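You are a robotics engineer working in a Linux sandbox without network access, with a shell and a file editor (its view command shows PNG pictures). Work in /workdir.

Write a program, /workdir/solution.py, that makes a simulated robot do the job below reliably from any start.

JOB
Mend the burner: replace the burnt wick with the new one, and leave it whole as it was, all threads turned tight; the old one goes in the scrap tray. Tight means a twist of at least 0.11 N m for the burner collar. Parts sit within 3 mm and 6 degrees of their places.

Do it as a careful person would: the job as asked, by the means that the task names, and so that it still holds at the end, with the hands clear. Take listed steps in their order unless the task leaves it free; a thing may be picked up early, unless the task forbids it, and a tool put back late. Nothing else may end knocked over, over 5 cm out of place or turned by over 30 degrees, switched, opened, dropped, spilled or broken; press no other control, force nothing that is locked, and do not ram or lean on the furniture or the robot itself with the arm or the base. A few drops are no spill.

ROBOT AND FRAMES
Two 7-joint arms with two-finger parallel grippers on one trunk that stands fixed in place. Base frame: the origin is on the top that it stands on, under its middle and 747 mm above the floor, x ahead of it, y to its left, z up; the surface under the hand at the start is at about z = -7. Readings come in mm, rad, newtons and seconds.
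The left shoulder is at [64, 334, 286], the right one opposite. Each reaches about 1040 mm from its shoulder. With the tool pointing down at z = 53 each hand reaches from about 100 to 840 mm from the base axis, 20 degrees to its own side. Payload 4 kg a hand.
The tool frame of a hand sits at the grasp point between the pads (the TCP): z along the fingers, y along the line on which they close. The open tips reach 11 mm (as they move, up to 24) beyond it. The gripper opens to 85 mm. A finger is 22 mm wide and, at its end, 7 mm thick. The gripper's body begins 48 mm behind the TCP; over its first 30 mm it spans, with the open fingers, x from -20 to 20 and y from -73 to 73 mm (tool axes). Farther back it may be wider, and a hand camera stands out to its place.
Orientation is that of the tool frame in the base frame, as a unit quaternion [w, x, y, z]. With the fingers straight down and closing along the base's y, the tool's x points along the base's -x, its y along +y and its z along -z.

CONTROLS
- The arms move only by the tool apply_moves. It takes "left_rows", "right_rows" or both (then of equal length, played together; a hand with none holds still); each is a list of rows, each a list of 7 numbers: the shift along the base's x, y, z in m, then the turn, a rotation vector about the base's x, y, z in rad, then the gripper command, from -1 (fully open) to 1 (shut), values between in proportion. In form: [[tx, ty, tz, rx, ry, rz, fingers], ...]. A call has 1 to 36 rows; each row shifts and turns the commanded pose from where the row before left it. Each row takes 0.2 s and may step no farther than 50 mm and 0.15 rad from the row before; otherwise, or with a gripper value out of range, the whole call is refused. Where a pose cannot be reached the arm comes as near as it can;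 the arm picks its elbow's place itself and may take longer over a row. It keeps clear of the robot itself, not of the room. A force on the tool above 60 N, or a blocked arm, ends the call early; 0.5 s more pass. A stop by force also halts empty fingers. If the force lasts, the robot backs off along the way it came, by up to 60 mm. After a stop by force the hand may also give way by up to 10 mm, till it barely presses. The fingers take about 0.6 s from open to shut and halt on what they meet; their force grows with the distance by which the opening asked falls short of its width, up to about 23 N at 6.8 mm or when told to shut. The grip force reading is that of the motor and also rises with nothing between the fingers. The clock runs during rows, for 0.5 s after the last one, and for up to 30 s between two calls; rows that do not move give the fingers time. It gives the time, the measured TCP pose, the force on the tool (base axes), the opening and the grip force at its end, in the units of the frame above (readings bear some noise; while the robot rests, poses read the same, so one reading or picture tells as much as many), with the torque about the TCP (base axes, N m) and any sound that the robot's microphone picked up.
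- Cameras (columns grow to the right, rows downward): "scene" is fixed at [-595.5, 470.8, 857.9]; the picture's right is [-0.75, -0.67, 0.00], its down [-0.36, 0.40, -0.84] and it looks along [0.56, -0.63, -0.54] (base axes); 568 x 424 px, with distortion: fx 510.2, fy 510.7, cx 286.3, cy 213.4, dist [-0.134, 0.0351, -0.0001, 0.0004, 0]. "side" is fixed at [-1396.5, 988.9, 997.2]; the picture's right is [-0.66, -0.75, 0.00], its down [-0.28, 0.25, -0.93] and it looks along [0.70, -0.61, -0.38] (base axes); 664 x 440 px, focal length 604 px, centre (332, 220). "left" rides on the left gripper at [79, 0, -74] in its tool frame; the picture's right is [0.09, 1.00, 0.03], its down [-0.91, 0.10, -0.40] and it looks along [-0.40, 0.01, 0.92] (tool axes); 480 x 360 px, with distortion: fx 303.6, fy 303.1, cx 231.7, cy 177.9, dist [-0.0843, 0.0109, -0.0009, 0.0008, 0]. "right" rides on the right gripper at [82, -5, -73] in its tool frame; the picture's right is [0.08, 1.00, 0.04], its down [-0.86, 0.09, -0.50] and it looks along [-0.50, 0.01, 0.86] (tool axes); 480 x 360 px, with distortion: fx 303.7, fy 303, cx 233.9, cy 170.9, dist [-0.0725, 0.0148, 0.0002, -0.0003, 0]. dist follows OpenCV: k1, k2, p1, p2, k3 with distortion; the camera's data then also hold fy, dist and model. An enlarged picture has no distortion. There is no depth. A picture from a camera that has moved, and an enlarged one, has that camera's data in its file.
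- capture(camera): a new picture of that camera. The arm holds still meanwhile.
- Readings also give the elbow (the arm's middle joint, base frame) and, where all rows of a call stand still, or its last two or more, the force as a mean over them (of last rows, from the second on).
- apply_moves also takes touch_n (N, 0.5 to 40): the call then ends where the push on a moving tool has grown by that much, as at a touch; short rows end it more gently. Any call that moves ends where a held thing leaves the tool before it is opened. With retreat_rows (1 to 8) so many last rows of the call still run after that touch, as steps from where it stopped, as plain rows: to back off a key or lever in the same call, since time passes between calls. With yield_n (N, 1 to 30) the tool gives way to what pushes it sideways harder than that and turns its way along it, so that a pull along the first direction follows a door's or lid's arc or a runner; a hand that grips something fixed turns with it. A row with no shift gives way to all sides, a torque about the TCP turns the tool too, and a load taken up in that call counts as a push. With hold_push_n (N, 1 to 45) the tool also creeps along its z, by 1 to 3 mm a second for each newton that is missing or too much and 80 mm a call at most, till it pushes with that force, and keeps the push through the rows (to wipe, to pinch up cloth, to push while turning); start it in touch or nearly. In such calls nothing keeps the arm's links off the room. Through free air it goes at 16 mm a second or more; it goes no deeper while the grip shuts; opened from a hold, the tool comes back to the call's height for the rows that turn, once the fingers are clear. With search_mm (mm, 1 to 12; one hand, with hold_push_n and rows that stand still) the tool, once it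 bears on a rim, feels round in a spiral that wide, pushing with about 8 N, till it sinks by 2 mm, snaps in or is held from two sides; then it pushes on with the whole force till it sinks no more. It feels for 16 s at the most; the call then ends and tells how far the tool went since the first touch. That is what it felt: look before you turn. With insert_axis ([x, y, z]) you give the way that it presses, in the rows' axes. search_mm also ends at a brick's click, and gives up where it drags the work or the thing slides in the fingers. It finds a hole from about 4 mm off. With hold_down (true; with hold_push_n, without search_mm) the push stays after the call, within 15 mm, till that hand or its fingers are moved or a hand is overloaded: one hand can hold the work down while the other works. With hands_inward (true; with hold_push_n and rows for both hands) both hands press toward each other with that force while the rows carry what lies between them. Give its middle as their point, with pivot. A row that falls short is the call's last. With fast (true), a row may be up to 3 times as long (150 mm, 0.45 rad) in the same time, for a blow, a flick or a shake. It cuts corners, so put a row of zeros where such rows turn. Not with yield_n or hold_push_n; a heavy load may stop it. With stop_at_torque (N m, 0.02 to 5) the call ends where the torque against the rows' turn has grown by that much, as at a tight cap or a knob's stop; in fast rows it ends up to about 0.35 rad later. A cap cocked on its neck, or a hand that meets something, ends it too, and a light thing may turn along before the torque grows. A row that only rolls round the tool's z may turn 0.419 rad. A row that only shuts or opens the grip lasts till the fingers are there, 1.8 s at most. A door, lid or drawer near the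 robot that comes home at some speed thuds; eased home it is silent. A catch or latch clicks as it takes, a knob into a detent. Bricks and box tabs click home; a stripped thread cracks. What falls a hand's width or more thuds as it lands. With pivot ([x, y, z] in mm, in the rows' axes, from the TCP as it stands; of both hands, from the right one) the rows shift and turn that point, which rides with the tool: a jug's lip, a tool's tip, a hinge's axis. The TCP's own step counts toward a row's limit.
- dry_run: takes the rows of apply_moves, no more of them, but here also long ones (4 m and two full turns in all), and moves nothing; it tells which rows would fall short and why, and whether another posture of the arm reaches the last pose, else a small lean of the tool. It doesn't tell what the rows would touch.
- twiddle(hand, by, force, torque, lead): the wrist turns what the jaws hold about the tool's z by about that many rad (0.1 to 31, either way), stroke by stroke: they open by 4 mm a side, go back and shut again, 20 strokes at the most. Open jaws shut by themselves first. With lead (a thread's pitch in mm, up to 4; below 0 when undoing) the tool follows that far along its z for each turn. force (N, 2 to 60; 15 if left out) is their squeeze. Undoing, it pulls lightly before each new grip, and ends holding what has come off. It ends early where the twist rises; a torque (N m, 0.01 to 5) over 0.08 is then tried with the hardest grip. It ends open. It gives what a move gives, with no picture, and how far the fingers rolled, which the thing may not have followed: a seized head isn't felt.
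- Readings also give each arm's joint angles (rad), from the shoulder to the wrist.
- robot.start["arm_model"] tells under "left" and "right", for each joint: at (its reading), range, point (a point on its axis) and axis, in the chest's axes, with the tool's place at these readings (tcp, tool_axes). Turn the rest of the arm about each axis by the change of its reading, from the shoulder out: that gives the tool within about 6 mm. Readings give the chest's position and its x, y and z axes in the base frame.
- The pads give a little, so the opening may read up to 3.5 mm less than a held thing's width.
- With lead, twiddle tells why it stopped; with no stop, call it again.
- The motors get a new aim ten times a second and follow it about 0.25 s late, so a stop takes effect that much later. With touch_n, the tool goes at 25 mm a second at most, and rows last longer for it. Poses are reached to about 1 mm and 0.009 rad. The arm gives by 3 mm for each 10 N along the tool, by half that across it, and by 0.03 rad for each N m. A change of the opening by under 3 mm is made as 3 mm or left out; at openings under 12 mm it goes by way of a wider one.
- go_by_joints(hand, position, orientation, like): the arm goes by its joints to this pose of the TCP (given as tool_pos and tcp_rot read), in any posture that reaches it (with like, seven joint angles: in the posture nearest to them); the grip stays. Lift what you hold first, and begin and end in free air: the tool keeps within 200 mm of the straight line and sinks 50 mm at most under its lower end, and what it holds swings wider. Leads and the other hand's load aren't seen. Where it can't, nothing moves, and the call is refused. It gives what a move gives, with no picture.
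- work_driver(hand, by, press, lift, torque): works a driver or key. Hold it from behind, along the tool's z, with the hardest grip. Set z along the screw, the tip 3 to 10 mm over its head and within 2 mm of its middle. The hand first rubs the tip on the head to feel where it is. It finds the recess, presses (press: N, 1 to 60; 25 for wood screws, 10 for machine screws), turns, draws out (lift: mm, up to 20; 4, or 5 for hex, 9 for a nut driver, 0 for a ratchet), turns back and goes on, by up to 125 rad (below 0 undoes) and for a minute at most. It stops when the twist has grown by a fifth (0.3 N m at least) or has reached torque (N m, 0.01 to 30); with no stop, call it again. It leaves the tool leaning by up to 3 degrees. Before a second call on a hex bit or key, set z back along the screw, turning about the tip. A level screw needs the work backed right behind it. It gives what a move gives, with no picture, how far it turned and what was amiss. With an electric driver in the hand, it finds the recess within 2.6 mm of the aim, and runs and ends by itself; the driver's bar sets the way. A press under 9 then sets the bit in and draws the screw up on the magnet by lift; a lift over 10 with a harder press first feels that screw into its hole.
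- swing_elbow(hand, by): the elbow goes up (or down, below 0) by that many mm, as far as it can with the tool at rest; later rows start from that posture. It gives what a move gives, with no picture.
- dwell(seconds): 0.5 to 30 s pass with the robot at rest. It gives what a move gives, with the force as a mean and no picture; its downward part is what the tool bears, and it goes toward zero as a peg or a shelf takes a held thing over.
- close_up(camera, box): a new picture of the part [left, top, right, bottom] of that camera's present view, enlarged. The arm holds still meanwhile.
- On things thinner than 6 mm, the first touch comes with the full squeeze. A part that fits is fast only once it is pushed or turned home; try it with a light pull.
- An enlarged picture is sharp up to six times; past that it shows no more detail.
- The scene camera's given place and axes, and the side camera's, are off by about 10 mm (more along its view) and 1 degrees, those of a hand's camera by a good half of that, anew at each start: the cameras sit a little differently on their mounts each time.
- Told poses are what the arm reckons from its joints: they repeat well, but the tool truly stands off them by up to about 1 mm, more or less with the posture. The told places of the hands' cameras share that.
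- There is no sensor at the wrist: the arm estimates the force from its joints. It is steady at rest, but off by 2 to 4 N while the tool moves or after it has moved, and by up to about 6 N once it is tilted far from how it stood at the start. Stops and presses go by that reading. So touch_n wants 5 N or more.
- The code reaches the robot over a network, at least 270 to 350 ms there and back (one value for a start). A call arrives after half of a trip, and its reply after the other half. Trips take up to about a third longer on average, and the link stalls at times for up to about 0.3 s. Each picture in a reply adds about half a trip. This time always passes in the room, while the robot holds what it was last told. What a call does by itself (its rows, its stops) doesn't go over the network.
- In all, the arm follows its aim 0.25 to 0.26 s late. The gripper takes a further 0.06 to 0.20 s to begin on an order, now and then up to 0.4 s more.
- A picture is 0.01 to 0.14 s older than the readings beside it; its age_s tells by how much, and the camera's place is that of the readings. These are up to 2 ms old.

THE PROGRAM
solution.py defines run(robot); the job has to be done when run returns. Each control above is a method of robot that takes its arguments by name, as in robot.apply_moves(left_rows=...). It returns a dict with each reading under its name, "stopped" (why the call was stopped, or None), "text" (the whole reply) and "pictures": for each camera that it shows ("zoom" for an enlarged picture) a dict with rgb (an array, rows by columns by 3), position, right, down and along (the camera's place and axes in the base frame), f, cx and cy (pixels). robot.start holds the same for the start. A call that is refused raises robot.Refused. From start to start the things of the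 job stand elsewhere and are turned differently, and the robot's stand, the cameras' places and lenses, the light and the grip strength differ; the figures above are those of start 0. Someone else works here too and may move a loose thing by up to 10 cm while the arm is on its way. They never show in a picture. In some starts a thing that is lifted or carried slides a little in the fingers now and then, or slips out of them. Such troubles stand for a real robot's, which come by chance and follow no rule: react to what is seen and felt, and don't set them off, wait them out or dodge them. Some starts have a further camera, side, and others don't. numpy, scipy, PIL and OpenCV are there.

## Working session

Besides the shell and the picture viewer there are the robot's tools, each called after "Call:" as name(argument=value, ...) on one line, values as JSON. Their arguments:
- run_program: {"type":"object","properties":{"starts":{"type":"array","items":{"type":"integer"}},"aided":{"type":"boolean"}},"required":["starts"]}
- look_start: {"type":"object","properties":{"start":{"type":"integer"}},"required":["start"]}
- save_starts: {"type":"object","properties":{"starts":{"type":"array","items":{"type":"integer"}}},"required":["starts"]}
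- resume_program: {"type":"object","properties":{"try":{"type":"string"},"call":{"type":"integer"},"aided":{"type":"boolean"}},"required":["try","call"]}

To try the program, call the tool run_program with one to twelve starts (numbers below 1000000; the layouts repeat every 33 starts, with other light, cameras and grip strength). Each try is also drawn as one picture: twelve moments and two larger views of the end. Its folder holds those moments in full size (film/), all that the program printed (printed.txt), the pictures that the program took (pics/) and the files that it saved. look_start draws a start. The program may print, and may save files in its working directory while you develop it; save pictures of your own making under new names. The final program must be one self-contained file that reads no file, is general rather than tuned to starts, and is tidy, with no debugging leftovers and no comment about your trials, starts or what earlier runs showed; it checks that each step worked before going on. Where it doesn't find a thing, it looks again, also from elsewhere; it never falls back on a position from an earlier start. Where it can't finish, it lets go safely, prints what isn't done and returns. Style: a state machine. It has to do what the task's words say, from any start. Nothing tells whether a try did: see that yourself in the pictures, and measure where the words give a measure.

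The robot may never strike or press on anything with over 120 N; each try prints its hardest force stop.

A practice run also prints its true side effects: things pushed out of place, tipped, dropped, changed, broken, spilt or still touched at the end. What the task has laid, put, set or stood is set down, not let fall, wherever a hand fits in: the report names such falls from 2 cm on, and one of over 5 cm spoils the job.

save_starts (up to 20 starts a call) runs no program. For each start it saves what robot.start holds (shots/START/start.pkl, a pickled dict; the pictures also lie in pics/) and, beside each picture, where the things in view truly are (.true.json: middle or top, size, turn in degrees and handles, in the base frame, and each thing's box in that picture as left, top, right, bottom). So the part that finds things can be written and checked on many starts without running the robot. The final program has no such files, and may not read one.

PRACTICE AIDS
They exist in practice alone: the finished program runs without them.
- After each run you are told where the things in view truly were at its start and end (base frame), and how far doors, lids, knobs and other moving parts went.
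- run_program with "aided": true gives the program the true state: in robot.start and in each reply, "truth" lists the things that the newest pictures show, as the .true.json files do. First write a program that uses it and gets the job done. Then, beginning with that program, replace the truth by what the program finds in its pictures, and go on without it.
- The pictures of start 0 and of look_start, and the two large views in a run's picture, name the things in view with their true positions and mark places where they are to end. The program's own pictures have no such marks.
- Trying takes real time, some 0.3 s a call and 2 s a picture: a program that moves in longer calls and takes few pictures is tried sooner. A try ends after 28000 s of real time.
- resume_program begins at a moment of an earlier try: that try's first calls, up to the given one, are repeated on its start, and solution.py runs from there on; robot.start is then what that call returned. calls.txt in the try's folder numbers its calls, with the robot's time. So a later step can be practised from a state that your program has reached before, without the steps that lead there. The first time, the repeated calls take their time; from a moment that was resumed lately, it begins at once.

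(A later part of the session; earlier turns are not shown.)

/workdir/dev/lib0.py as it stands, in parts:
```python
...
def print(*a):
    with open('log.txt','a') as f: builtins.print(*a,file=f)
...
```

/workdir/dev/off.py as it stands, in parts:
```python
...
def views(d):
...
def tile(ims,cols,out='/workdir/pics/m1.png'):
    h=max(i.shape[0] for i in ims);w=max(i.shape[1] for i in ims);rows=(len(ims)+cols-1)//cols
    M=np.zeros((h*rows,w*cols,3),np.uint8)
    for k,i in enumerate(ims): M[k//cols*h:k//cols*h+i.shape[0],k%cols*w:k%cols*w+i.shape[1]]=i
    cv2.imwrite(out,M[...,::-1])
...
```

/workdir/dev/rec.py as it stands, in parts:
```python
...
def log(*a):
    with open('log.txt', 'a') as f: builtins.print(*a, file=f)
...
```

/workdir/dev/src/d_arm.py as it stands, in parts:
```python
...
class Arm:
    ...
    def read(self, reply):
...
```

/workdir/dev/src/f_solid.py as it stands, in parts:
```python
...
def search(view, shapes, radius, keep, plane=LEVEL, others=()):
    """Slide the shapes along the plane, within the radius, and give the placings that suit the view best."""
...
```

Call:
run_program(starts=[20,28,2,19], aided=true)

```text
start 20: the program ran to its end; ended at 694 s after 352 calls; force stops 0; side effects: none; picture: runs/028_start20/film.png
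truly, at the start (base frame, mm): burner jar middle [281.0, -193.0, 29.0], turned -67.0 degrees; new wick middle [194.0, -63.0, 2.0], turned -76.0 degrees; wind guard middle [281.0, -193.0, 69.0], turned -67.0 degrees; snuffer cap middle [281.0, -193.0, 92.0], turned -67.0 degrees; burner collar middle [281.0, -193.0, 62.0], turned -67.0 degrees; scrap tray top [276.0, 76.0, -2.0], turned -104.0 degrees; leaflet middle [488.0, -113.0, 121.0], turned -74.0 degrees; scrap tray middle [276.0, 76.0, 7.0], turned -104.0 degrees
truly, at the end (base frame, mm): burner jar middle [280.0, -194.0, 29.0], turned -58.0 degrees; new wick middle [194.0, -63.0, 2.0], turned -76.0 degrees; wind guard middle [309.0, -101.0, 15.0], turned -37.0 degrees; snuffer cap middle [188.0, -153.0, 16.0], turned -83.0 degrees; burner collar middle [242.0, -280.0, 1.0], turned 16.0 degrees; burnt wick middle [151.0, -234.0, 2.0], turned 146.0 degrees; scrap tray top [276.0, 76.0, -2.0], turned -104.0 degrees
Not done: scrap old wick, and all that follows (the tray is not under the old wick).

start 28: the program ran to its end; ended at 710 s after 362 calls; force stops 0; side effects: none; picture: runs/028_start28/film.png
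truly, at the start (base frame, mm): burner jar middle [266.0, -135.0, 33.0], turned -127.0 degrees; new wick middle [98.0, -90.0, 8.0], turned 93.0 degrees; wind guard middle [266.0, -135.0, 71.0], turned -127.0 degrees; snuffer cap middle [266.0, -135.0, 92.0], turned -127.0 degrees; scrap tray top [251.0, 37.0, 4.0], turned -83.0 degrees; leaflet middle [456.0, -237.0, 129.0], turned -97.0 degrees; wick stand middle [243.0, -383.0, 19.0], turned -35.0 degrees; scrap tray middle [251.0, 37.0, 12.0], turned -83.0 degrees; mould carton middle [652.0, 234.0, 60.0], turned -10.0 degrees
truly, at the end (base frame, mm): burner jar middle [264.0, -136.0, 33.0], turned -120.0 degrees; new wick middle [98.0, -90.0, 8.0], turned 93.0 degrees; wind guard middle [246.0, -235.0, 20.0], turned -142.0 degrees; snuffer cap middle [170.0, -168.0, 21.0], turned -142.0 degrees; burner collar middle [97.0, -183.0, 7.0], turned -93.0 degrees; burnt wick middle [155.0, -248.0, 8.0], turned 90.0 degrees; scrap tray top [251.0, 37.0, 4.0], turned -83.0 degrees
Not done: scrap old wick, and all that follows (the tray is not under the old wick).

start 2: the program ran to its end; ended at 398 s after 221 calls; force stops 0; side effects: lamp collar is still touched; picture: runs/028_start2/film.png
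truly, at the start (base frame, mm): burner jar middle [563.0, -587.0, 27.0], turned -58.0 degrees; new wick middle [455.0, -500.0, 2.0], turned -172.0 degrees; wind guard middle [563.0, -587.0, 66.0], turned -58.0 degrees; snuffer cap middle [563.0, -587.0, 87.0], turned -58.0 degrees; burner collar middle [563.0, -587.0, 59.0], turned -58.0 degrees; burnt wick middle [563.0, -587.0, 47.0], turned -58.0 degrees; scrap tray top [411.0, -346.0, -2.0], turned -46.0 degrees; thumb nut middle [357.0, -23.0, 19.0], turned -34.0 degrees; rubber pad middle [416.0, -105.0, 10.0], turned -28.0 degrees; wick stand middle [617.0, -710.0, 14.0], turned -106.0 degrees; wooden block middle [416.0, -105.0, 0.0], turned -28.0 degrees; mould carton middle [518.0, 96.0, 28.0], turned -56.0 degrees; thumb nut middle [315.0, 5.0, 19.0], turned -34.0 degrees; guide pin middle [280.0, 29.0, 19.0], turned -34.0 degrees; pin block middle [302.0, 14.0, 2.0], turned -34.0 degrees; scrap tray middle [411.0, -346.0, 7.0], turned -46.0 degrees
truly, at the end (base frame, mm): burner jar middle [566.0, -588.0, 27.0], turned -50.0 degrees; new wick middle [455.0, -500.0, 2.0], turned -172.0 degrees; wind guard middle [516.0, -675.0, 15.0], turned -73.0 degrees; snuffer cap middle [535.0, -492.0, 16.0], turned -43.0 degrees; burner collar middle [521.0, -535.0, 371.0], turned -112.0 degrees; burnt wick middle [566.0, -588.0, 47.0], turned -50.0 degrees; scrap tray top [411.0, -346.0, -2.0], turned -46.0 degrees; leaflet middle [764.0, -398.0, 135.0], turned -41.0 degrees; wick stand middle [617.0, -710.0, 14.0], turned -106.0 degrees; scrap tray middle [411.0, -346.0, 7.0], turned -46.0 degrees
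Not done: take collar off, and all that follows (the right arm has no room or reach for this step).

start 19: the program ran to its end; ended at 651 s after 331 calls; force stops 0; side effects: none; picture: runs/028_start19/film.png
truly, at the start (base frame, mm): burner jar middle [259.0, -170.0, 25.0], turned -100.0 degrees; new wick middle [94.0, -237.0, -1.0], turned -60.0 degrees; wind guard middle [259.0, -170.0, 64.0], turned -100.0 degrees; snuffer cap middle [259.0, -170.0, 86.0], turned -100.0 degrees; scrap tray top [217.0, 0.0, -6.0], turned -178.0 degrees; leaflet middle [520.0, -71.0, 113.0], turned -78.0 degrees; scrap tray middle [217.0, 0.0, 3.0], turned -178.0 degrees
truly, at the end (base frame, mm): burner jar middle [260.0, -173.0, 25.0], turned -95.0 degrees; new wick middle [94.0, -237.0, -1.0], turned -60.0 degrees; wind guard middle [324.0, -94.0, 12.0], turned -100.0 degrees; snuffer cap middle [172.0, -122.0, 13.0], turned -85.0 degrees; burner collar middle [266.0, -269.0, -2.0], turned -50.0 degrees; burnt wick middle [218.0, -3.0, 3.0], turned 85.0 degrees; scrap tray top [217.0, 0.0, -6.0], turned -178.0 degrees
Not done: put new wick in, and all that follows (the new wick is not where it was).
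```

```bash
cd /workdir && grep -hE 'red|lifted|arms' runs/028_start{20,28}/log.txt | head -16 | tr '\n' ';'; echo; sed -n '/take_collar_off/,$p' runs/028_start2/log.txt | grep '^#' | head -12 | cut -c1-140; echo; sed -n '/scrap_old/,$p' runs/028_start19/log.txt | grep '^#' | head -24 | cut -c1-140; python - <<'E'
exec(open('/workdir/dev/off.py').read())
import re
ims=[]
for s in (20,28,19):
    d=f'/workdir/runs/028_start{s}';n=int(re.search(r'#(\d+)  red',open(d+'/log.txt').read()).group(1));v=[v for v in views(d) if v.n==n][0]
    ims.append(cv2.resize(v.rgb,(320,240)));print(v.rgb[150,200],v.rgb[20,20])
tile(ims,3)
E
```

```text
#80  arms [(np.float64(-0.3), 'left'), (np.float64(2.3), 'right')];#89  lifted? 0.41 0.33;#109  lifted? 0.51 0.36;#157  lifted? 0.64 0.42;#181  lifted? 0.59 0.23;#189  red 69.824486 43;#224  arms [(np.float64(-0.2), 'left'), (np.float64(2.3), 'right')];#239  red 56.17663 52;#275  arms [(np.float64(-0.1), 'left'), (np.float64(2.3), 'right')];#290  red 81.0853 51;#325  arms [(np.float64(-0.1), 'left'), (np.float64(2.7), 'right')];#339  red 70.23435 51;#79  arms [(np.float64(-0.3), 'left'), (np.float64(1.9), 'right')];#88  lifted? 0.38 0.31;#108  lifted? 0.50 0.35;#157  lifted? 0.61 0.37;
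#162 STATE take_collar_off right t 324.8 cpu 46
#164  see jar 3 [ 566. -588.   41.] 0.54 err [-0.1 -0.3  0.5] tilt 0/0 d29
#168  grip collar -0.1
#170  lifted? 0.60 0.37
#172  held collar 0.88 [-0.5 -0.3 -2.7] 0.1 err [ 0.2 -0.5 -0.9] tilt 0/0 d30
#172  SETBACK take_collar_off the right arm has no room or reach for this step
#181  see jar 2 [ 566. -588.   41.] 0.69 err [-0.1 -0.4  0.5] tilt 0/0 d31
#188  SETBACK take_collar_off the right arm has no room or reach for this step
#197  see jar 2 [ 566. -589.   41.] 0.69 err [-0.  -0.6  0.5] tilt 0/0 d32
#204  SETBACK take_collar_off the right arm has no room or reach for this step
#213  see jar 2 [ 566. -589.   41.] 0.68 err [-0.  -0.7  0.5] tilt 0/0 d33
#220  SETBACK take_collar_off the right arm has no room or reach for this step

#171 STATE scrap_old_wick left t 349.0 cpu 46
#175  see jar 2 [ 261. -171.   38.] 0.60 err [ 1.   1.6 -0.8] tilt 0/0 d31
#179  grip old wick 0.0
#181  lifted? 0.59 0.27
#183  held old wick 0.78 [-1.4 -0.2  1.5] -0.2 err [-0.9  0.6 -1.6] tilt 0/0 d32
#191  held old wick 0.75 [ 0.8 -0.5 -0. ] 0.6 err [-0.6  1.7 -1.2] tilt 83/83 d33
#193  red 99.8977 38
#195  down ('old wick',) [0.1 0.1 0.3] [-0.8  0.3 -0.1]
#199  see old wick 1 [217.  -2.   2.] 0.75 err [-0.8  1.4 -0.9] tilt 82/82 d34
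#199  red 100.0 71
#199 STATE put_new_wick_in left t 406.8 cpu 49
#207  see new wick 1 [  94. -236.   -1.] 0.52 err [-0.1  1.4  0.1] tilt 82/82 d35
#210  see new wick 1 [  94. -235.   -1.] 0.64 err [0.3 1.6 0.1] tilt 82/82 d36
#212  SETBACK put_new_wick_in out of reach
#223  see jar 1 [ 260. -171.   24.] 0.57 err [-0.5  1.6 -0.8] tilt 0/0 d37
#225  on new wick 0.44 [-0.8 -1.1 -0.1] 8.3 err [164.8  64.5  44.5] tilt 82/8 d38
#233  see new wick 1 [  94. -235.   -1.] 0.54 err [-0.1  1.5  0.1] tilt 82/82 d39
#240  arms [(np.float64(0.0), 'left'), (np.float64(2.4), 'right')]
#240 STATE put_new_wick_in left t 482.5 cpu 71
#249  see new wick 1 [  94. -236.   -1.] 0.55 err [-0.1  1.2  0.1] tilt 82/82 d40
#256  see new wick 1 [  95. -236.   -1.] 0.65 err [0.9 0.8 0.1] tilt 82/82 d41
#258  SETBACK put_new_wick_in out of reach
#269  see jar 1 [ 262. -173.   24.] 0.56 err [ 1.7  0.1 -0.8] tilt 0/0 d42
#271  on new wick 0.49 [-1.6 -1.2  7.9] 17.5 err [166.1  62.9  52.4] tilt 82/17 d43
[140  93  85] [102  89  65]
[172 101  83] [111  95  73]
[151  81  70] [112  93  75]
```

View /workdir/pics/m1.png

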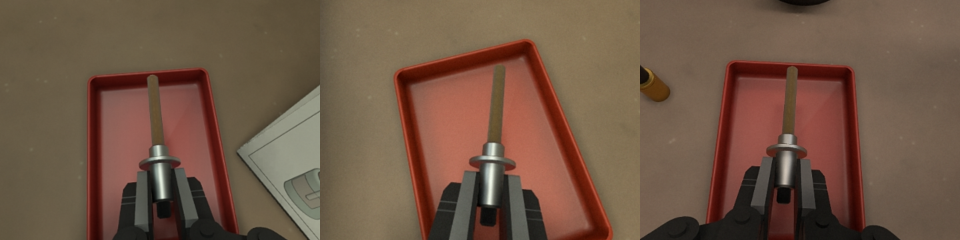

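```bash
cd /workdir && wc -l dev/src/*.py && cat dev/build.sh && cat dev/src/a_head.py
```

```text
   91 dev/src/a_head.py
  104 dev/src/b_chain.py
   51 dev/src/c_room.py
  234 dev/src/d_arm.py
  162 dev/src/e_view.py
  258 dev/src/f_solid.py
  297 dev/src/g_bench.py
  303 dev/src/h_hands.py
  287 dev/src/i_job.py
 1787 total
#!/bin/sh
cd /workdir; cat dev/src/*.py "$@" > solution.py; python -m py_compile solution.py
"""Mend the spirit burner: change its burnt wick for the new one.

Lengths are in mm and angles in rad, in the base frame unless said otherwise.
"""
import collections
import itertools

import cv2
import numpy as np
from scipy import ndimage
from scipy.spatial import ConvexHull, cKDTree
from scipy.spatial.transform import Rotation

UP = np.array([0.0, 0.0, 1.0])
LEVEL = np.eye(3)[:2]
AZIMUTHS = np.arange(24) * np.pi / 12


class Setback(Exception):
    """A step did not work; the state machine looks again and has another try."""


class Stuck(Setback):
    """A part does not come off."""


class OutOfReach(Setback):
    """The arm has no posture in which it could do the step."""


# ---------------------------------------------------------------- geometry

def unit(v):
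    return v / np.maximum(np.linalg.norm(v, axis=-1, keepdims=True), 1e-9)


def norm(v):
    return np.linalg.norm(v, axis=-1)


def apart(a, b):
    """The distance between points as seen from above."""
    return norm((a - b)[..., :2])


def ramp(value, zero, one):
    return np.clip((value - zero) / (one - zero), 0, 1)


def wrap(angle):
    return (angle + np.pi) % (2 * np.pi) - np.pi


def rot(vector):
    return Rotation.from_rotvec(vector).as_matrix()


def rotvec(matrix):
    return Rotation.from_matrix(matrix).as_rotvec()


def rot_z(a):
    c, s = np.cos(a), np.sin(a)
    return np.array([[c, -s, 0.0], [s, c, 0.0], [0.0, 0.0, 1.0]])


def rot_y(a):
    c, s = np.cos(a), np.sin(a)
    return np.array([[c, 0.0, s], [0.0, 1.0, 0.0], [-s, 0.0, c]])


def heading(azimuth):
    return np.array([np.cos(azimuth), np.sin(azimuth), 0.0])


def azimuth_of(v):
    return np.arctan2(v[1], v[0])


def angle_between(a, b):
    return np.arctan2(norm(np.cross(a, b)), a @ b)


def swing(a, b):
    """The shortest turn that takes direction a to direction b."""
    return rot(unit(np.cross(a, b)) * angle_between(a, b))


def tool_down(azimuth, pitch=0.0):
    """Fingers down with the camera towards azimuth; pitch swings the fingers that way."""
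    return rot_z(azimuth) @ rot_y(-pitch) @ np.diag([1.0, -1.0, -1.0])
```

```bash
cd /workdir && cat dev/src/h_hands.py
```

```text
# ---------------------------------------------------------------- handling the parts

# How far down each part the finger tips may go, and how wide it is there.
GRIPS = {"jar": (20.0, 59.2), "old wick": (74.0, 12.5), "new wick": (74.0, 12.5), "collar": (63.5, 33.0),
         "guard": (76.0, 50.0), "cap": (106.0, 13.3)}
SLANTS = (-0.72, -0.6, -0.85, -0.48, -1.0)
ACROSS = (-1.45, 1.45, -1.15, 1.15, -1.8, 1.8)
NUDGES = [np.zeros(3)] + [1.2 * heading(a) for a in AZIMUTHS[::4]] + [2.4 * heading(a) for a in AZIMUTHS[1::2]]


def hover(pos, tool):
    """The pose from which the hand comes to a grasp, and to which it draws back."""
    return pos - 45 * tool[:, 2] + 8 * UP, tool


class Hands(Bench):
    """Taking, carrying, fitting and screwing. What the hand holds is kept as a solid in the tool frame."""

    def __init__(self, robot):
        super().__init__(robot)
        self.held = None
        self.handled = None

    def holder(self, name):
        """The name of the thing that this part belongs to at present."""
        return "jar" if name in self.burner.parts else name

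    def part(self, name):
        return self.things[name] if name in self.things else self.burner.made_of(name)

    def width(self, name):
        return GRIPS[name][1] * self.scale

    def open_shape(self, name):
        return np.vstack([HAND, finger_beads(self.width(name) + 20)])

    def rise_for(self, solid):
        """How far a part has to rise to pass over the burner."""
        return max(self.burner.at(70 if solid.tubes == WICK else 98)[2] + 14 - solid.lowest, 5)

    # ---- taking

    def grasp(self, solid, azimuth, pitch):
        """The tool's pose for a grasp; the angles are meant in the solid's own frame."""
        name, tool = solid.parts[0], solid.frame @ tool_down(azimuth, pitch)
        depth = np.sign(pitch) * (5 if solid.upright else 9)
        tip = solid.at(GRIPS[name][0]) + solid.frame @ (11 * abs(np.sin(pitch)) * UP + depth * heading(azimuth))
        tip[2] = max(tip[2], self.room.table + 1.5 + 11 * abs(tool[2, 0]))
        return tip - tip_reach(self.width(name)) * tool[:, 2], tool

    def grasps(self, solid, pitches, onward):
        """The angles, routes and costs of the ways to grasp a solid and then shift it onward."""
        if solid.upright:
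            options = list(itertools.product(AZIMUTHS, pitches))
        else:
            options = [(np.pi * (pitch > 0), pitch) for pitch in pitches]
        poses = [self.grasp(solid, *option) for option in options]
        routes = [[hover(pos, tool), (pos, tool)] + [(pos + shift, tool) for shift in onward] for pos, tool in poses]
        return options, routes, [0.5 * pitches.index(pitch) for _, pitch in options]

    def seize(self, name, pitches, onward):
        """Close the fingers on a part, in a posture from which the arm can make the onward shifts."""
        arm, width, self.handled = self.arm, self.width(name), name
        options, routes, costs = self.grasps(self.part(name), pitches, onward)
        arm.grip(width + 20)
        option = options[arm.begin(routes, costs, ignore=[name] + ["jar"] * bool(apart(self.part(name).middle, self.burner.origin) < 25))]
        self.follow(self.holder(name))
        solid = self.part(name)
        pos, tool = self.grasp(solid, *option)
        arm.move(*hover(pos, tool))
        if arm.move(pos + 8 * UP, step=4, touch_n=7) or solid.upright and arm.move(pos, step=2, touch_n=7):
            raise Setback("the fingers met something on their way to the %s" % name)
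        if not solid.upright and solid.radius < 20:
            if not arm.move(pos - 18 * UP, step=1, touch_n=5):
                raise Setback("the table was not felt beside the %s" % name)
            trace("felt", arm.pos - pos, arm.force)
            arm.shift(UP * (pos[2] - self.room.table + tool[2, 2] * tip_reach(arm.gap) - 11 * abs(tool[2, 0])))
        arm.grip(width - 9 if width > 22 else 0)
        trace("grip", name, arm.gap - width)
        if abs(arm.gap - width) > 3.5:
            raise Setback("the fingers did not get the %s" % name)
        self.hold(Solid(solid.parts, solid.origin, solid.scale, solid.frame @ rot_z(option[0] - np.pi * (option[1] > 0))))
        if self.holder(name) != name:
            self.note(self.burner.without(name))
        self.forget(name)

    def take(self, name, pitches=(0,)):
        """Pick a part up. If it is on the burner, make sure that the jar does not come along."""
        arm, fitted, rise = self.arm, self.holder(name) != name, self.rise_for(self.part(name))
        self.seize(name, pitches, [rise * UP])
        start = arm.aim
        if fitted:
            arm.move(start + 7 * UP, step=2)
            if self.jar_is_lifted(7):
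                arm.move(start - 3 * UP, step=1, touch_n=5)
                self.leave_on_burner()
                raise Stuck("the %s does not come off the jar" % name)
        arm.move(start + rise * UP, step=4)
        self.check_held()

    def jar_is_lifted(self, height):
        view, jar = self.arm.look_closely(self.burner, 8), self.burner.made_of("jar")
        standing, lifted = (fit(jar.moved(up * UP), [view], freedom(0.2 * LEVEL), (1.5, 1, 0.7),
                                [self.in_hand()])[1] for up in (0, height))
        trace("lifted?", "%.2f %.2f" % (standing, lifted))
        return lifted > standing + 0.05

    # ---- carrying

    def hold(self, solid):
        arm = self.arm
        self.held = Solid(solid.parts, (solid.origin - arm.pos) @ arm.tool, solid.scale, arm.tool.T @ solid.frame)
        arm.load = self.held.spheres()

    def in_hand(self):
        arm, held = self.arm, self.held
        return Solid(held.parts, arm.pos + arm.tool @ held.origin, held.scale, arm.tool @ held.frame)

    def check_held(self):
        """See how the part sits in the fingers; it may have slid or turned between them."""
        arm, guess = self.arm, self.in_hand()
        view = arm.look_closely(guess, 8)
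        x, y, z = arm.tool.T
        shapes = [guess.moved(0, rot(turn * y), arm.pos + 16 * z) for turn in np.linspace(-0.4, 0.4, 11)]
        free = freedom([2 * x, 0.5 * y, 2 * z], [0.04 * y])
        solid, support = fit(guess, [view], free)
        for shape in search(view, shapes, 14, 4, np.array([x, z])):
            rival = fit(shape, [view], free)
            if rival[1] > support + 0.05:
                solid, support = rival
        trace("held", view, solid, support, (solid.middle - guess.middle) @ arm.tool, rotvec(solid.frame @ guess.frame.T) @ y, guess)
        if support < 0.4:
            raise Setback("the %s does not sit in the fingers as it should" % guess.parts[0])
        self.hold(solid)

    def pose_for(self, goal):
        """The tool's pose that brings the held part to the goal."""
        tool = goal.frame @ self.held.frame.T
        return goal.origin - tool @ self.held.origin, tool

    def carry(self, goals, costs, rise, ignore=()):
        """Bring the held part so high over the best of the goals, and give that goal."""
        arm, poses = self.arm, [self.pose_for(goal) for goal in goals]
        routes = [[(pos + rise * UP, tool), (pos, tool), hover(pos, tool)] for pos, tool in poses]
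        costs = [cost + 0.5 * norm(rotvec(tool @ arm.tool.T)) for cost, (_, tool) in zip(costs, poses)]
        goal = goals[arm.begin(routes, costs, self.open_shape(self.handled), ignore)]
        self.check_held()
        pos, tool = self.pose_for(goal)
        arm.move(pos + rise * UP, tool)
        return goal

    # ---- putting down

    def lose_hold(self):
        self.note(self.in_hand())
        self.held, self.arm.load = None, np.zeros((0, 4))

    def draw_back(self):
        arm = self.arm
        arm.grip(self.width(self.handled) + 20)
        arm.shift(4 * UP)
        arm.move(hover(arm.aim, arm.aim_tool)[0], step=12)

    def leave_on_burner(self):
        self.lose_hold()
        self.forget(self.handled)
        self.note(self.burner.made_of(*self.burner.parts, self.handled))
        self.draw_back()

    def set_down(self, goal):
        """Lower the held part till it bears on what is under the goal, let go of it and see that it stays."""
        arm, pos = self.arm, self.pose_for(goal)[0]
        near = np.r_[pos[:2], min(pos[2] + 10, arm.aim[2])]
        if not (arm.move(near, step=4, touch_n=7) or arm.move(pos - 14 * UP, step=1, touch_n=5)):
            raise Setback("nothing was felt under the %s" % self.handled)
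        trace("down", goal.parts, arm.pos - pos, arm.force)
        if arm.pos[2] > pos[2] + 14:
            raise Setback("something lies where the %s was to go" % self.handled)
        self.lose_hold()
        self.note(goal)
        self.draw_back()
        return self.follow(self.handled)

    def set_aside(self, arms=None):
        """Put the held part on a free spot of the table that these arms reach. A wick is laid, the rest is stood."""
        lying = self.held.tubes == WICK
        options = list(itertools.product(self.free_spots(arms or [self.arm], 40 if lying else 25), AZIMUTHS[::2]))
        if not options:
            raise Setback("there is no free spot for the %s" % self.handled)
        goals = [self.resting([self.handled], place, azimuth, lying) for (place, _), azimuth in options]
        self.set_down(self.carry(goals, [cost for (_, cost), _ in options], self.rise_for(goals[0])))

    def fit_on(self):
        """Put the held part in its place on the burner. Where it stops short, feel round for the way in."""
        arm, name = self.arm, self.handled
        goals = [Solid([name], self.burner.origin, self.scale, rot_z(azimuth)) for azimuth in AZIMUTHS]
        goal = self.carry(goals, np.zeros(len(goals)), self.rise_for(goals[0]), ignore=["jar"])
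        self.check_burner_stayed()
        pos = self.pose_for(goal)[0]
        for nudge in NUDGES:
            arm.move(np.r_[(pos + nudge)[:2], arm.aim[2]])
            arm.move(pos + nudge - 5 * UP, step=1, touch_n=5)
            trace("fit", name, nudge, arm.pos - pos, arm.force)
            if arm.pos[2] < pos[2] + (5 if name == "collar" else 2):
                self.leave_on_burner()
                return
            arm.shift(4 * UP)
            self.check_held()
            pos = self.pose_for(goal)[0]
        raise Setback("the %s would not go into its place" % name)

    def check_burner_stayed(self):
        view = self.arm.look_closely(self.burner, 8)
        seen, support = fit(self.burner, [view], freedom(3 * LEVEL), others=[self.in_hand()], in_view=0.1)
        trace("examine", view, seen, support)
        if support < 0.33 or apart(seen.middle, self.burner.middle) > 4:
            raise Setback("the burner is not where it was")

    def is_seated(self, name):
        """See from above the burner whether the part sits in its place, and note where it is if it does not."""
        rest = self.burner.without(name)
        solid = self.on_burner(name, self.arm.look_closely(rest.made_of(name).moved(8 * UP), 14))
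        off = solid and solid.middle - rest.made_of(name).middle
        if solid and norm(off[:2]) < 2.5 and -2.5 < off[2] < (5.5 if name == "collar" else 2.5) and solid.axis[2] > 0.997:
            self.forget(name)
            self.note(rest.made_of(*rest.parts, name))
            return True
        self.note(rest)
        self.hangs_on_burner = solid is not None
        self.note(solid or self.things.get(name, rest.made_of(name)))
        return False

    # ---- the collar's thread

    def plan_strokes(self, arm, burner, way):
        """The longest stroke on the collar that the arm has good room for, its first posture and pose; or None."""
        pos, plans = self.grasp(burner.made_of("collar"), 0.0, 0.0)[0], []
        for length in (4.7, 3.6, 2.4, 1.6, 1.0):
            routes = [[hover(pos, tool_down(a))] + [(pos, tool_down(a + way * length * k / 2)) for k in range(3)]
                      + [hover(pos, tool_down(a + way * length))] for a in AZIMUTHS]
            choice = arm.choose(routes, np.zeros(len(routes)), self.open_shape("collar"), ["jar"])
            if choice:
                plans.append((choice[2] + 4 / length, length, choice[1], routes[choice[0]][0]))
        return min(plans, key=lambda plan: plan[0], default=None)

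    def ease(self):
        """End a push."""
        self.arm.roll(0, wait=4, hold_push_n=1)
        self.arm.aim = np.r_[self.arm.aim[:2], self.arm.pos[2]]

    def spin_collar(self, angle):
        """Turn the collar by its sides, stroke by stroke, pressing the jar on the table so that it stays."""
        arm, way, width, self.handled = self.arm, np.sign(angle), self.width("collar"), "collar"
        plan = self.plan_strokes(arm, self.burner, way)
        if plan is None:
            raise OutOfReach("the %s arm has no room to turn the collar" % arm.name)
        arm.grip(width + 16)
        arm.travel(*plan[2:])
        count = int(np.ceil(abs(angle) / plan[1]))
        for stroke in range(count):
            if stroke:
                arm.grip(width + 16)
                arm.roll(-angle / count)
            self.follow("jar")
            pos = self.grasp(self.part("collar"), 0.0, 0.0)[0] + 2 * UP
            arm.move(np.r_[pos[:2], arm.aim[2]])
            if arm.move(pos, step=4, touch_n=7):
                raise Setback("the fingers met something on their way to the collar")
            arm.grip(0)
            if abs(arm.gap - width) > 3.5:
                raise Setback("the fingers did not get the collar")
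            hard = 0.4 * (way > 0 and stroke == 0)
            if hard:
                arm.roll(hard, wait=3, hold_push_n=12)
            arm.roll(angle / count - hard, wait=3, hold_push_n=6)
            self.ease()
            trace("stroke", arm)
        self.draw_back()

    def press_collar(self, force, angle):
        """Press the finger tips on the collar's top and turn. Gives how much too high they met it."""
        arm, gap, self.handled = self.arm, 12.5 * self.scale + 4, "collar"
        top = self.burner.at(75) + tip_reach(gap) * UP
        arm.grip(gap + 12)
        arm.begin([[hover(top, tool_down(a)), (top, tool_down(a)), (top, tool_down(a + angle)),
                    hover(top, tool_down(a + angle))] for a in AZIMUTHS], np.zeros(len(AZIMUTHS)), ignore=["jar"])
        self.follow("jar")
        top = self.burner.at(75) + tip_reach(gap) * UP
        arm.move(top + 8 * UP, step=8)
        arm.grip(gap)
        if not arm.move(top - 8 * UP, step=0.6, touch_n=5):
            raise Setback("the collar was not felt")
        height = arm.pos[2] - top[2]
        trace("top", height, arm.force)
        if force:
            arm.roll(angle, wait=8, step=0.1, hold_push_n=force)
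            trace("stroke", arm)
            self.ease()
        arm.shift(6 * UP, step=3)
        self.draw_back()
        return height
```

```bash
cd /workdir && cat dev/src/i_job.py
```

```text
# ---------------------------------------------------------------- the job

class Job(Hands):
    """The state machine. Each state is a method that does its step, checks it and gives the next state."""

    TRIES = 4

    def __init__(self, robot):
        super().__init__(robot)
        self.fitter = self.arm
        self.drawn = np.zeros(3)

    def run(self):
        state, setbacks, upset = self.make_room, collections.Counter(), False
        while state:
            try:
                if upset:
                    self.recover()
                trace("state", self, state.__name__)
                state, upset = state(), False
            except (Setback, self.arm.robot.Refused) as setback:
                trace("SETBACK", state.__name__, str(setback)[:90])
                setbacks[state.__name__] += 1
                upset = True
                if setbacks[state.__name__] == self.TRIES:
                    self.give_up(state, setback)
                    return
            for arm in self.arms:
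                arm.whim = upset * min(setbacks[state and state.__name__] - 1, 3)
        print("The burner is mended and the burnt wick lies in the scrap tray.")

    # ---- states

    def make_room(self):
        for arm in self.arms:
            arm.grip(85)
            arm.move(np.r_[arm.aim[:2], max(arm.aim[2], 390)])
        self.arms[1].park()
        return self.look_round

    def look_round(self):
        self.survey()
        return self.measure

    def measure(self):
        self.work_with(min(self.arms, key=lambda arm: abs(apart(arm.chain.foot, self.burner.origin) - 470)))
        self.locate_tray()
        self.locate("new wick")
        self.look_for_room()
        return self.choose_arm

    def choose_arm(self):
        self.get_at_burner()
        return self.take_cap_off

    def take_cap_off(self):
        self.remove("cap")
        return self.take_guard_off

    def take_guard_off(self):
        self.remove("guard")
        return self.unscrew_collar

    def unscrew_collar(self):
        self.work_with(self.fitter)
        self.spin_collar(14)
        return self.take_collar_off

    def take_collar_off(self):
        try:
            self.remove("collar")
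        except Stuck:
            self.press_collar(30, 0.8)
            self.spin_collar(9)
            raise
        return self.scrap_old_wick

    def scrap_old_wick(self):
        wick = self.part("old wick")
        if wick.upright or self.tray.depth(np.array([wick.at(wick.foot), wick.at(wick.top)])).min() < 0:
            self.fetch("old wick")
            try:
                self.lay_in_tray()
            except OutOfReach:
                self.set_aside(self.arms)
                self.fetch("old wick", self.arms[1])
                self.lay_in_tray()
        return self.put_new_wick_in

    def put_new_wick_in(self):
        self.install("new wick")
        return self.put_collar_on

    def put_collar_on(self):
        self.install("collar")
        return self.run_collar_down

    def run_collar_down(self):
        self.work_with(self.fitter)
        self.spin_collar(-14)
        self.is_seated("collar")
        return self.tighten_collar

    def tighten_collar(self):
        self.work_with(self.fitter)
        self.press_collar(25, -1.0)
        self.is_seated("collar")
        self.press_collar(0, 0)
        return self.put_guard_on

    def put_guard_on(self):
        self.install("guard")
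        return self.put_cap_on

    def put_cap_on(self):
        self.install("cap")
        return self.put_burner_back

    def put_burner_back(self):
        if norm(self.drawn) > 5:
            self.slide_burner(-self.drawn)
        return self.clear_hands

    def clear_hands(self):
        self.arm.park()

    # ---- steps that states share

    def work_with(self, arm):
        self.use(arm)
        if not arm.calibrated:
            arm.grip(85)
            self.calibrate()

    def get_at_burner(self):
        """Settle which arm works on the burner. If neither can, slide the burner to where one can."""
        plans = [(self.plan_strokes(arm, self.burner, 1), arm) for arm in self.arms]
        plans = [(plan[0] - 1.5 * arm.calibrated, arm) for plan, arm in plans if plan]
        trace("arms", [(round(cost, 1), arm.name) for cost, arm in plans])
        if plans:
            self.fitter = min(plans, key=lambda plan: plan[0])[1]
            return
        for distance, azimuth, arm in itertools.product((25, 40, 60, 85, 115), AZIMUTHS, self.arms):
            shift, beyond = distance * heading(azimuth), self.burner.origin + max(distance, 85) * heading(azimuth)
            if (280 < apart(self.burner.origin + shift, arm.chain.foot) < 690 and (apart(self.bare, beyond) < 6).any()
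                    and self.plan_strokes(arm, self.burner.moved(shift), 1)):
                self.fitter = arm
                self.slide_burner(shift)
                return
        raise OutOfReach("neither arm can get at the burner")

    def slide_burner(self, shift):
        self.work_with(self.fitter)
        self.seize("jar", (1.05, 1.2, 0.9), [4 * UP, shift + 4 * UP])
        goal = self.in_hand().moved(shift)
        self.arm.shift(4 * UP, step=2)
        start = self.arm.aim
        try:
            if self.arm.shift(shift, step=3, touch_n=8):
                raise Setback("the burner met something")
        finally:
            self.drawn += (self.arm.aim - start) * [1, 1, 0]
        self.set_down(goal)

    def remove(self, name):
        if self.part(name).lowest > self.room.table + 20:
            self.work_with(self.fitter)
            self.take(name)
            self.set_aside()

    def fetch(self, name, arm=None):
        """Pick a part up so that it can be stood and laid. If it lies badly for that, move it first."""
        arm, solid = arm or self.fitter, self.part(name)
        pitches = (0,) if solid.upright and solid.tubes != WICK else SLANTS
        self.work_with(arm)
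        try:
            self.take(name, pitches)
        except OutOfReach:
            if name not in self.things:
                raise
            self.bring_within_reach(name, arm, pitches)
            self.work_with(arm)
            self.take(name, pitches)

    def bring_within_reach(self, name, arm, pitches):
        lying, shape = not self.things[name].upright, self.open_shape(name)
        any_way = ACROSS + SLANTS if lying else (0, 0.35, -0.35, 0.7, -0.7)
        routes, costs = self.grasps(self.things[name], any_way, [80 * UP])[1:]
        carrier = next((a for a in self.arms if a.choose(routes, costs, shape, [name])), None)
        if carrier is None:
            raise OutOfReach("neither arm can get at the %s" % name)
        goals, routes, costs = [], [], []
        for (place, cost), azimuth in itertools.product(self.free_spots({arm, carrier}, 40), AZIMUTHS[::2]):
            goals.append(self.resting([name], place, azimuth, lying))
            routes.append(self.grasps(goals[-1], pitches[:1], [80 * UP])[1][0])
            costs.append(cost)
        choice = arm.choose(routes, costs, shape, [name])
        if choice is None:
            raise OutOfReach("there is no better place for the %s" % name)
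        self.work_with(carrier)
        self.locate(name)
        self.work_with(carrier)
        self.take(name, any_way)
        turns = np.linspace(-0.3, 0.3, 5) if lying else wrap(AZIMUTHS)
        self.set_down(self.carry([goals[choice[0]].moved(0, rot_z(turn)) for turn in turns], 5 * lying * np.abs(turns), 80))

    def lay_in_tray(self):
        goals = [self.resting(["old wick"], self.tray.middle, azimuth, lying=True) for azimuth in AZIMUTHS]
        goal = self.carry(goals, 1.5 * np.abs(np.sin(AZIMUTHS - self.tray.azimuth)), 60)
        self.check_tray_under(goal, self.arm.look(), [self.in_hand()])
        view = self.set_down(goal)
        self.check_tray_under(self.things["old wick"], view, [self.things["old wick"]])

    def check_tray_under(self, wick, view, others):
        points = wick.place(np.array([[0, side, z] for side in (-22, -14, 14, 22) for z in range(12, 99, 5)]))
        points = points[view.sees(points, others)]
        red = view.sample(view.tint("red", 1), points).sum() / max(len(points), 20)
        trace("red", red * 100, len(points))
        if red < 0.85:
            raise Setback("the tray is not under the old wick")

    def install(self, name):
        if name not in self.burner.parts:
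            self.fetch(name)
            self.fit_on()
            self.follow("jar")
            if not self.is_seated(name):
                raise Setback("the %s does not sit in its place" % name)

    # ---- setbacks

    def come_clear(self):
        """Lift the hand off the work, with the part if it still has one."""
        arm = self.arm
        if self.held and (self.handled == "jar" or abs(arm.gap - self.width(self.handled)) > 4):
            if self.handled == "jar":
                arm.shift(-6 * UP, step=1, touch_n=5)
            self.lose_hold()
        if self.held:
            arm.shift(self.rise_for(self.in_hand()) * UP, step=5)
        elif self.handled and arm.aim[2] < self.room.table + 150:
            self.draw_back()
        if not self.held:
            arm.grip(85)

    def recover(self):
        """Get the hand free, and find the things again that the failed step had to do with."""
        self.come_clear()
        if not self.tray or "jar" not in self.things:
            return
        name = self.handled if self.handled != "jar" else None
        rest = self.burner.without(name).parts
        self.locate("jar", *({rest, (*rest, name)} - {self.burner.parts} if name and not self.held else ()))
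        if not self.fitter.calibrated:
            return
        if name and not self.held:
            self.look_at_burner()
            if not self.is_seated(name) and not self.hangs_on_burner:
                self.locate(name)
        if name == "old wick":
            self.locate_tray()
        self.look_for_room()
        if self.held:
            self.set_aside()
        self.get_at_burner()

    def look_at_burner(self):
        self.work_with(self.fitter)
        options = list(itertools.product(AZIMUTHS, (0, -0.3, 0.3, -0.6, 0.6)))
        routes = [[(self.burner.at(90) - 90 * tool_down(*option)[:, 2], tool_down(*option))] for option in options]
        self.arm.begin(routes, [5 * abs(pitch) for _, pitch in options])

    def give_up(self, state, why):
        try:
            self.come_clear()
            if self.held:
                self.set_aside()
            self.arm.park()
        except (Setback, self.arm.robot.Refused):
            pass
        print("Not done: %s, and all that follows (%s)." % (state.__name__.replace("_", " "), why))


def run(robot):
    Job(robot).run()
```

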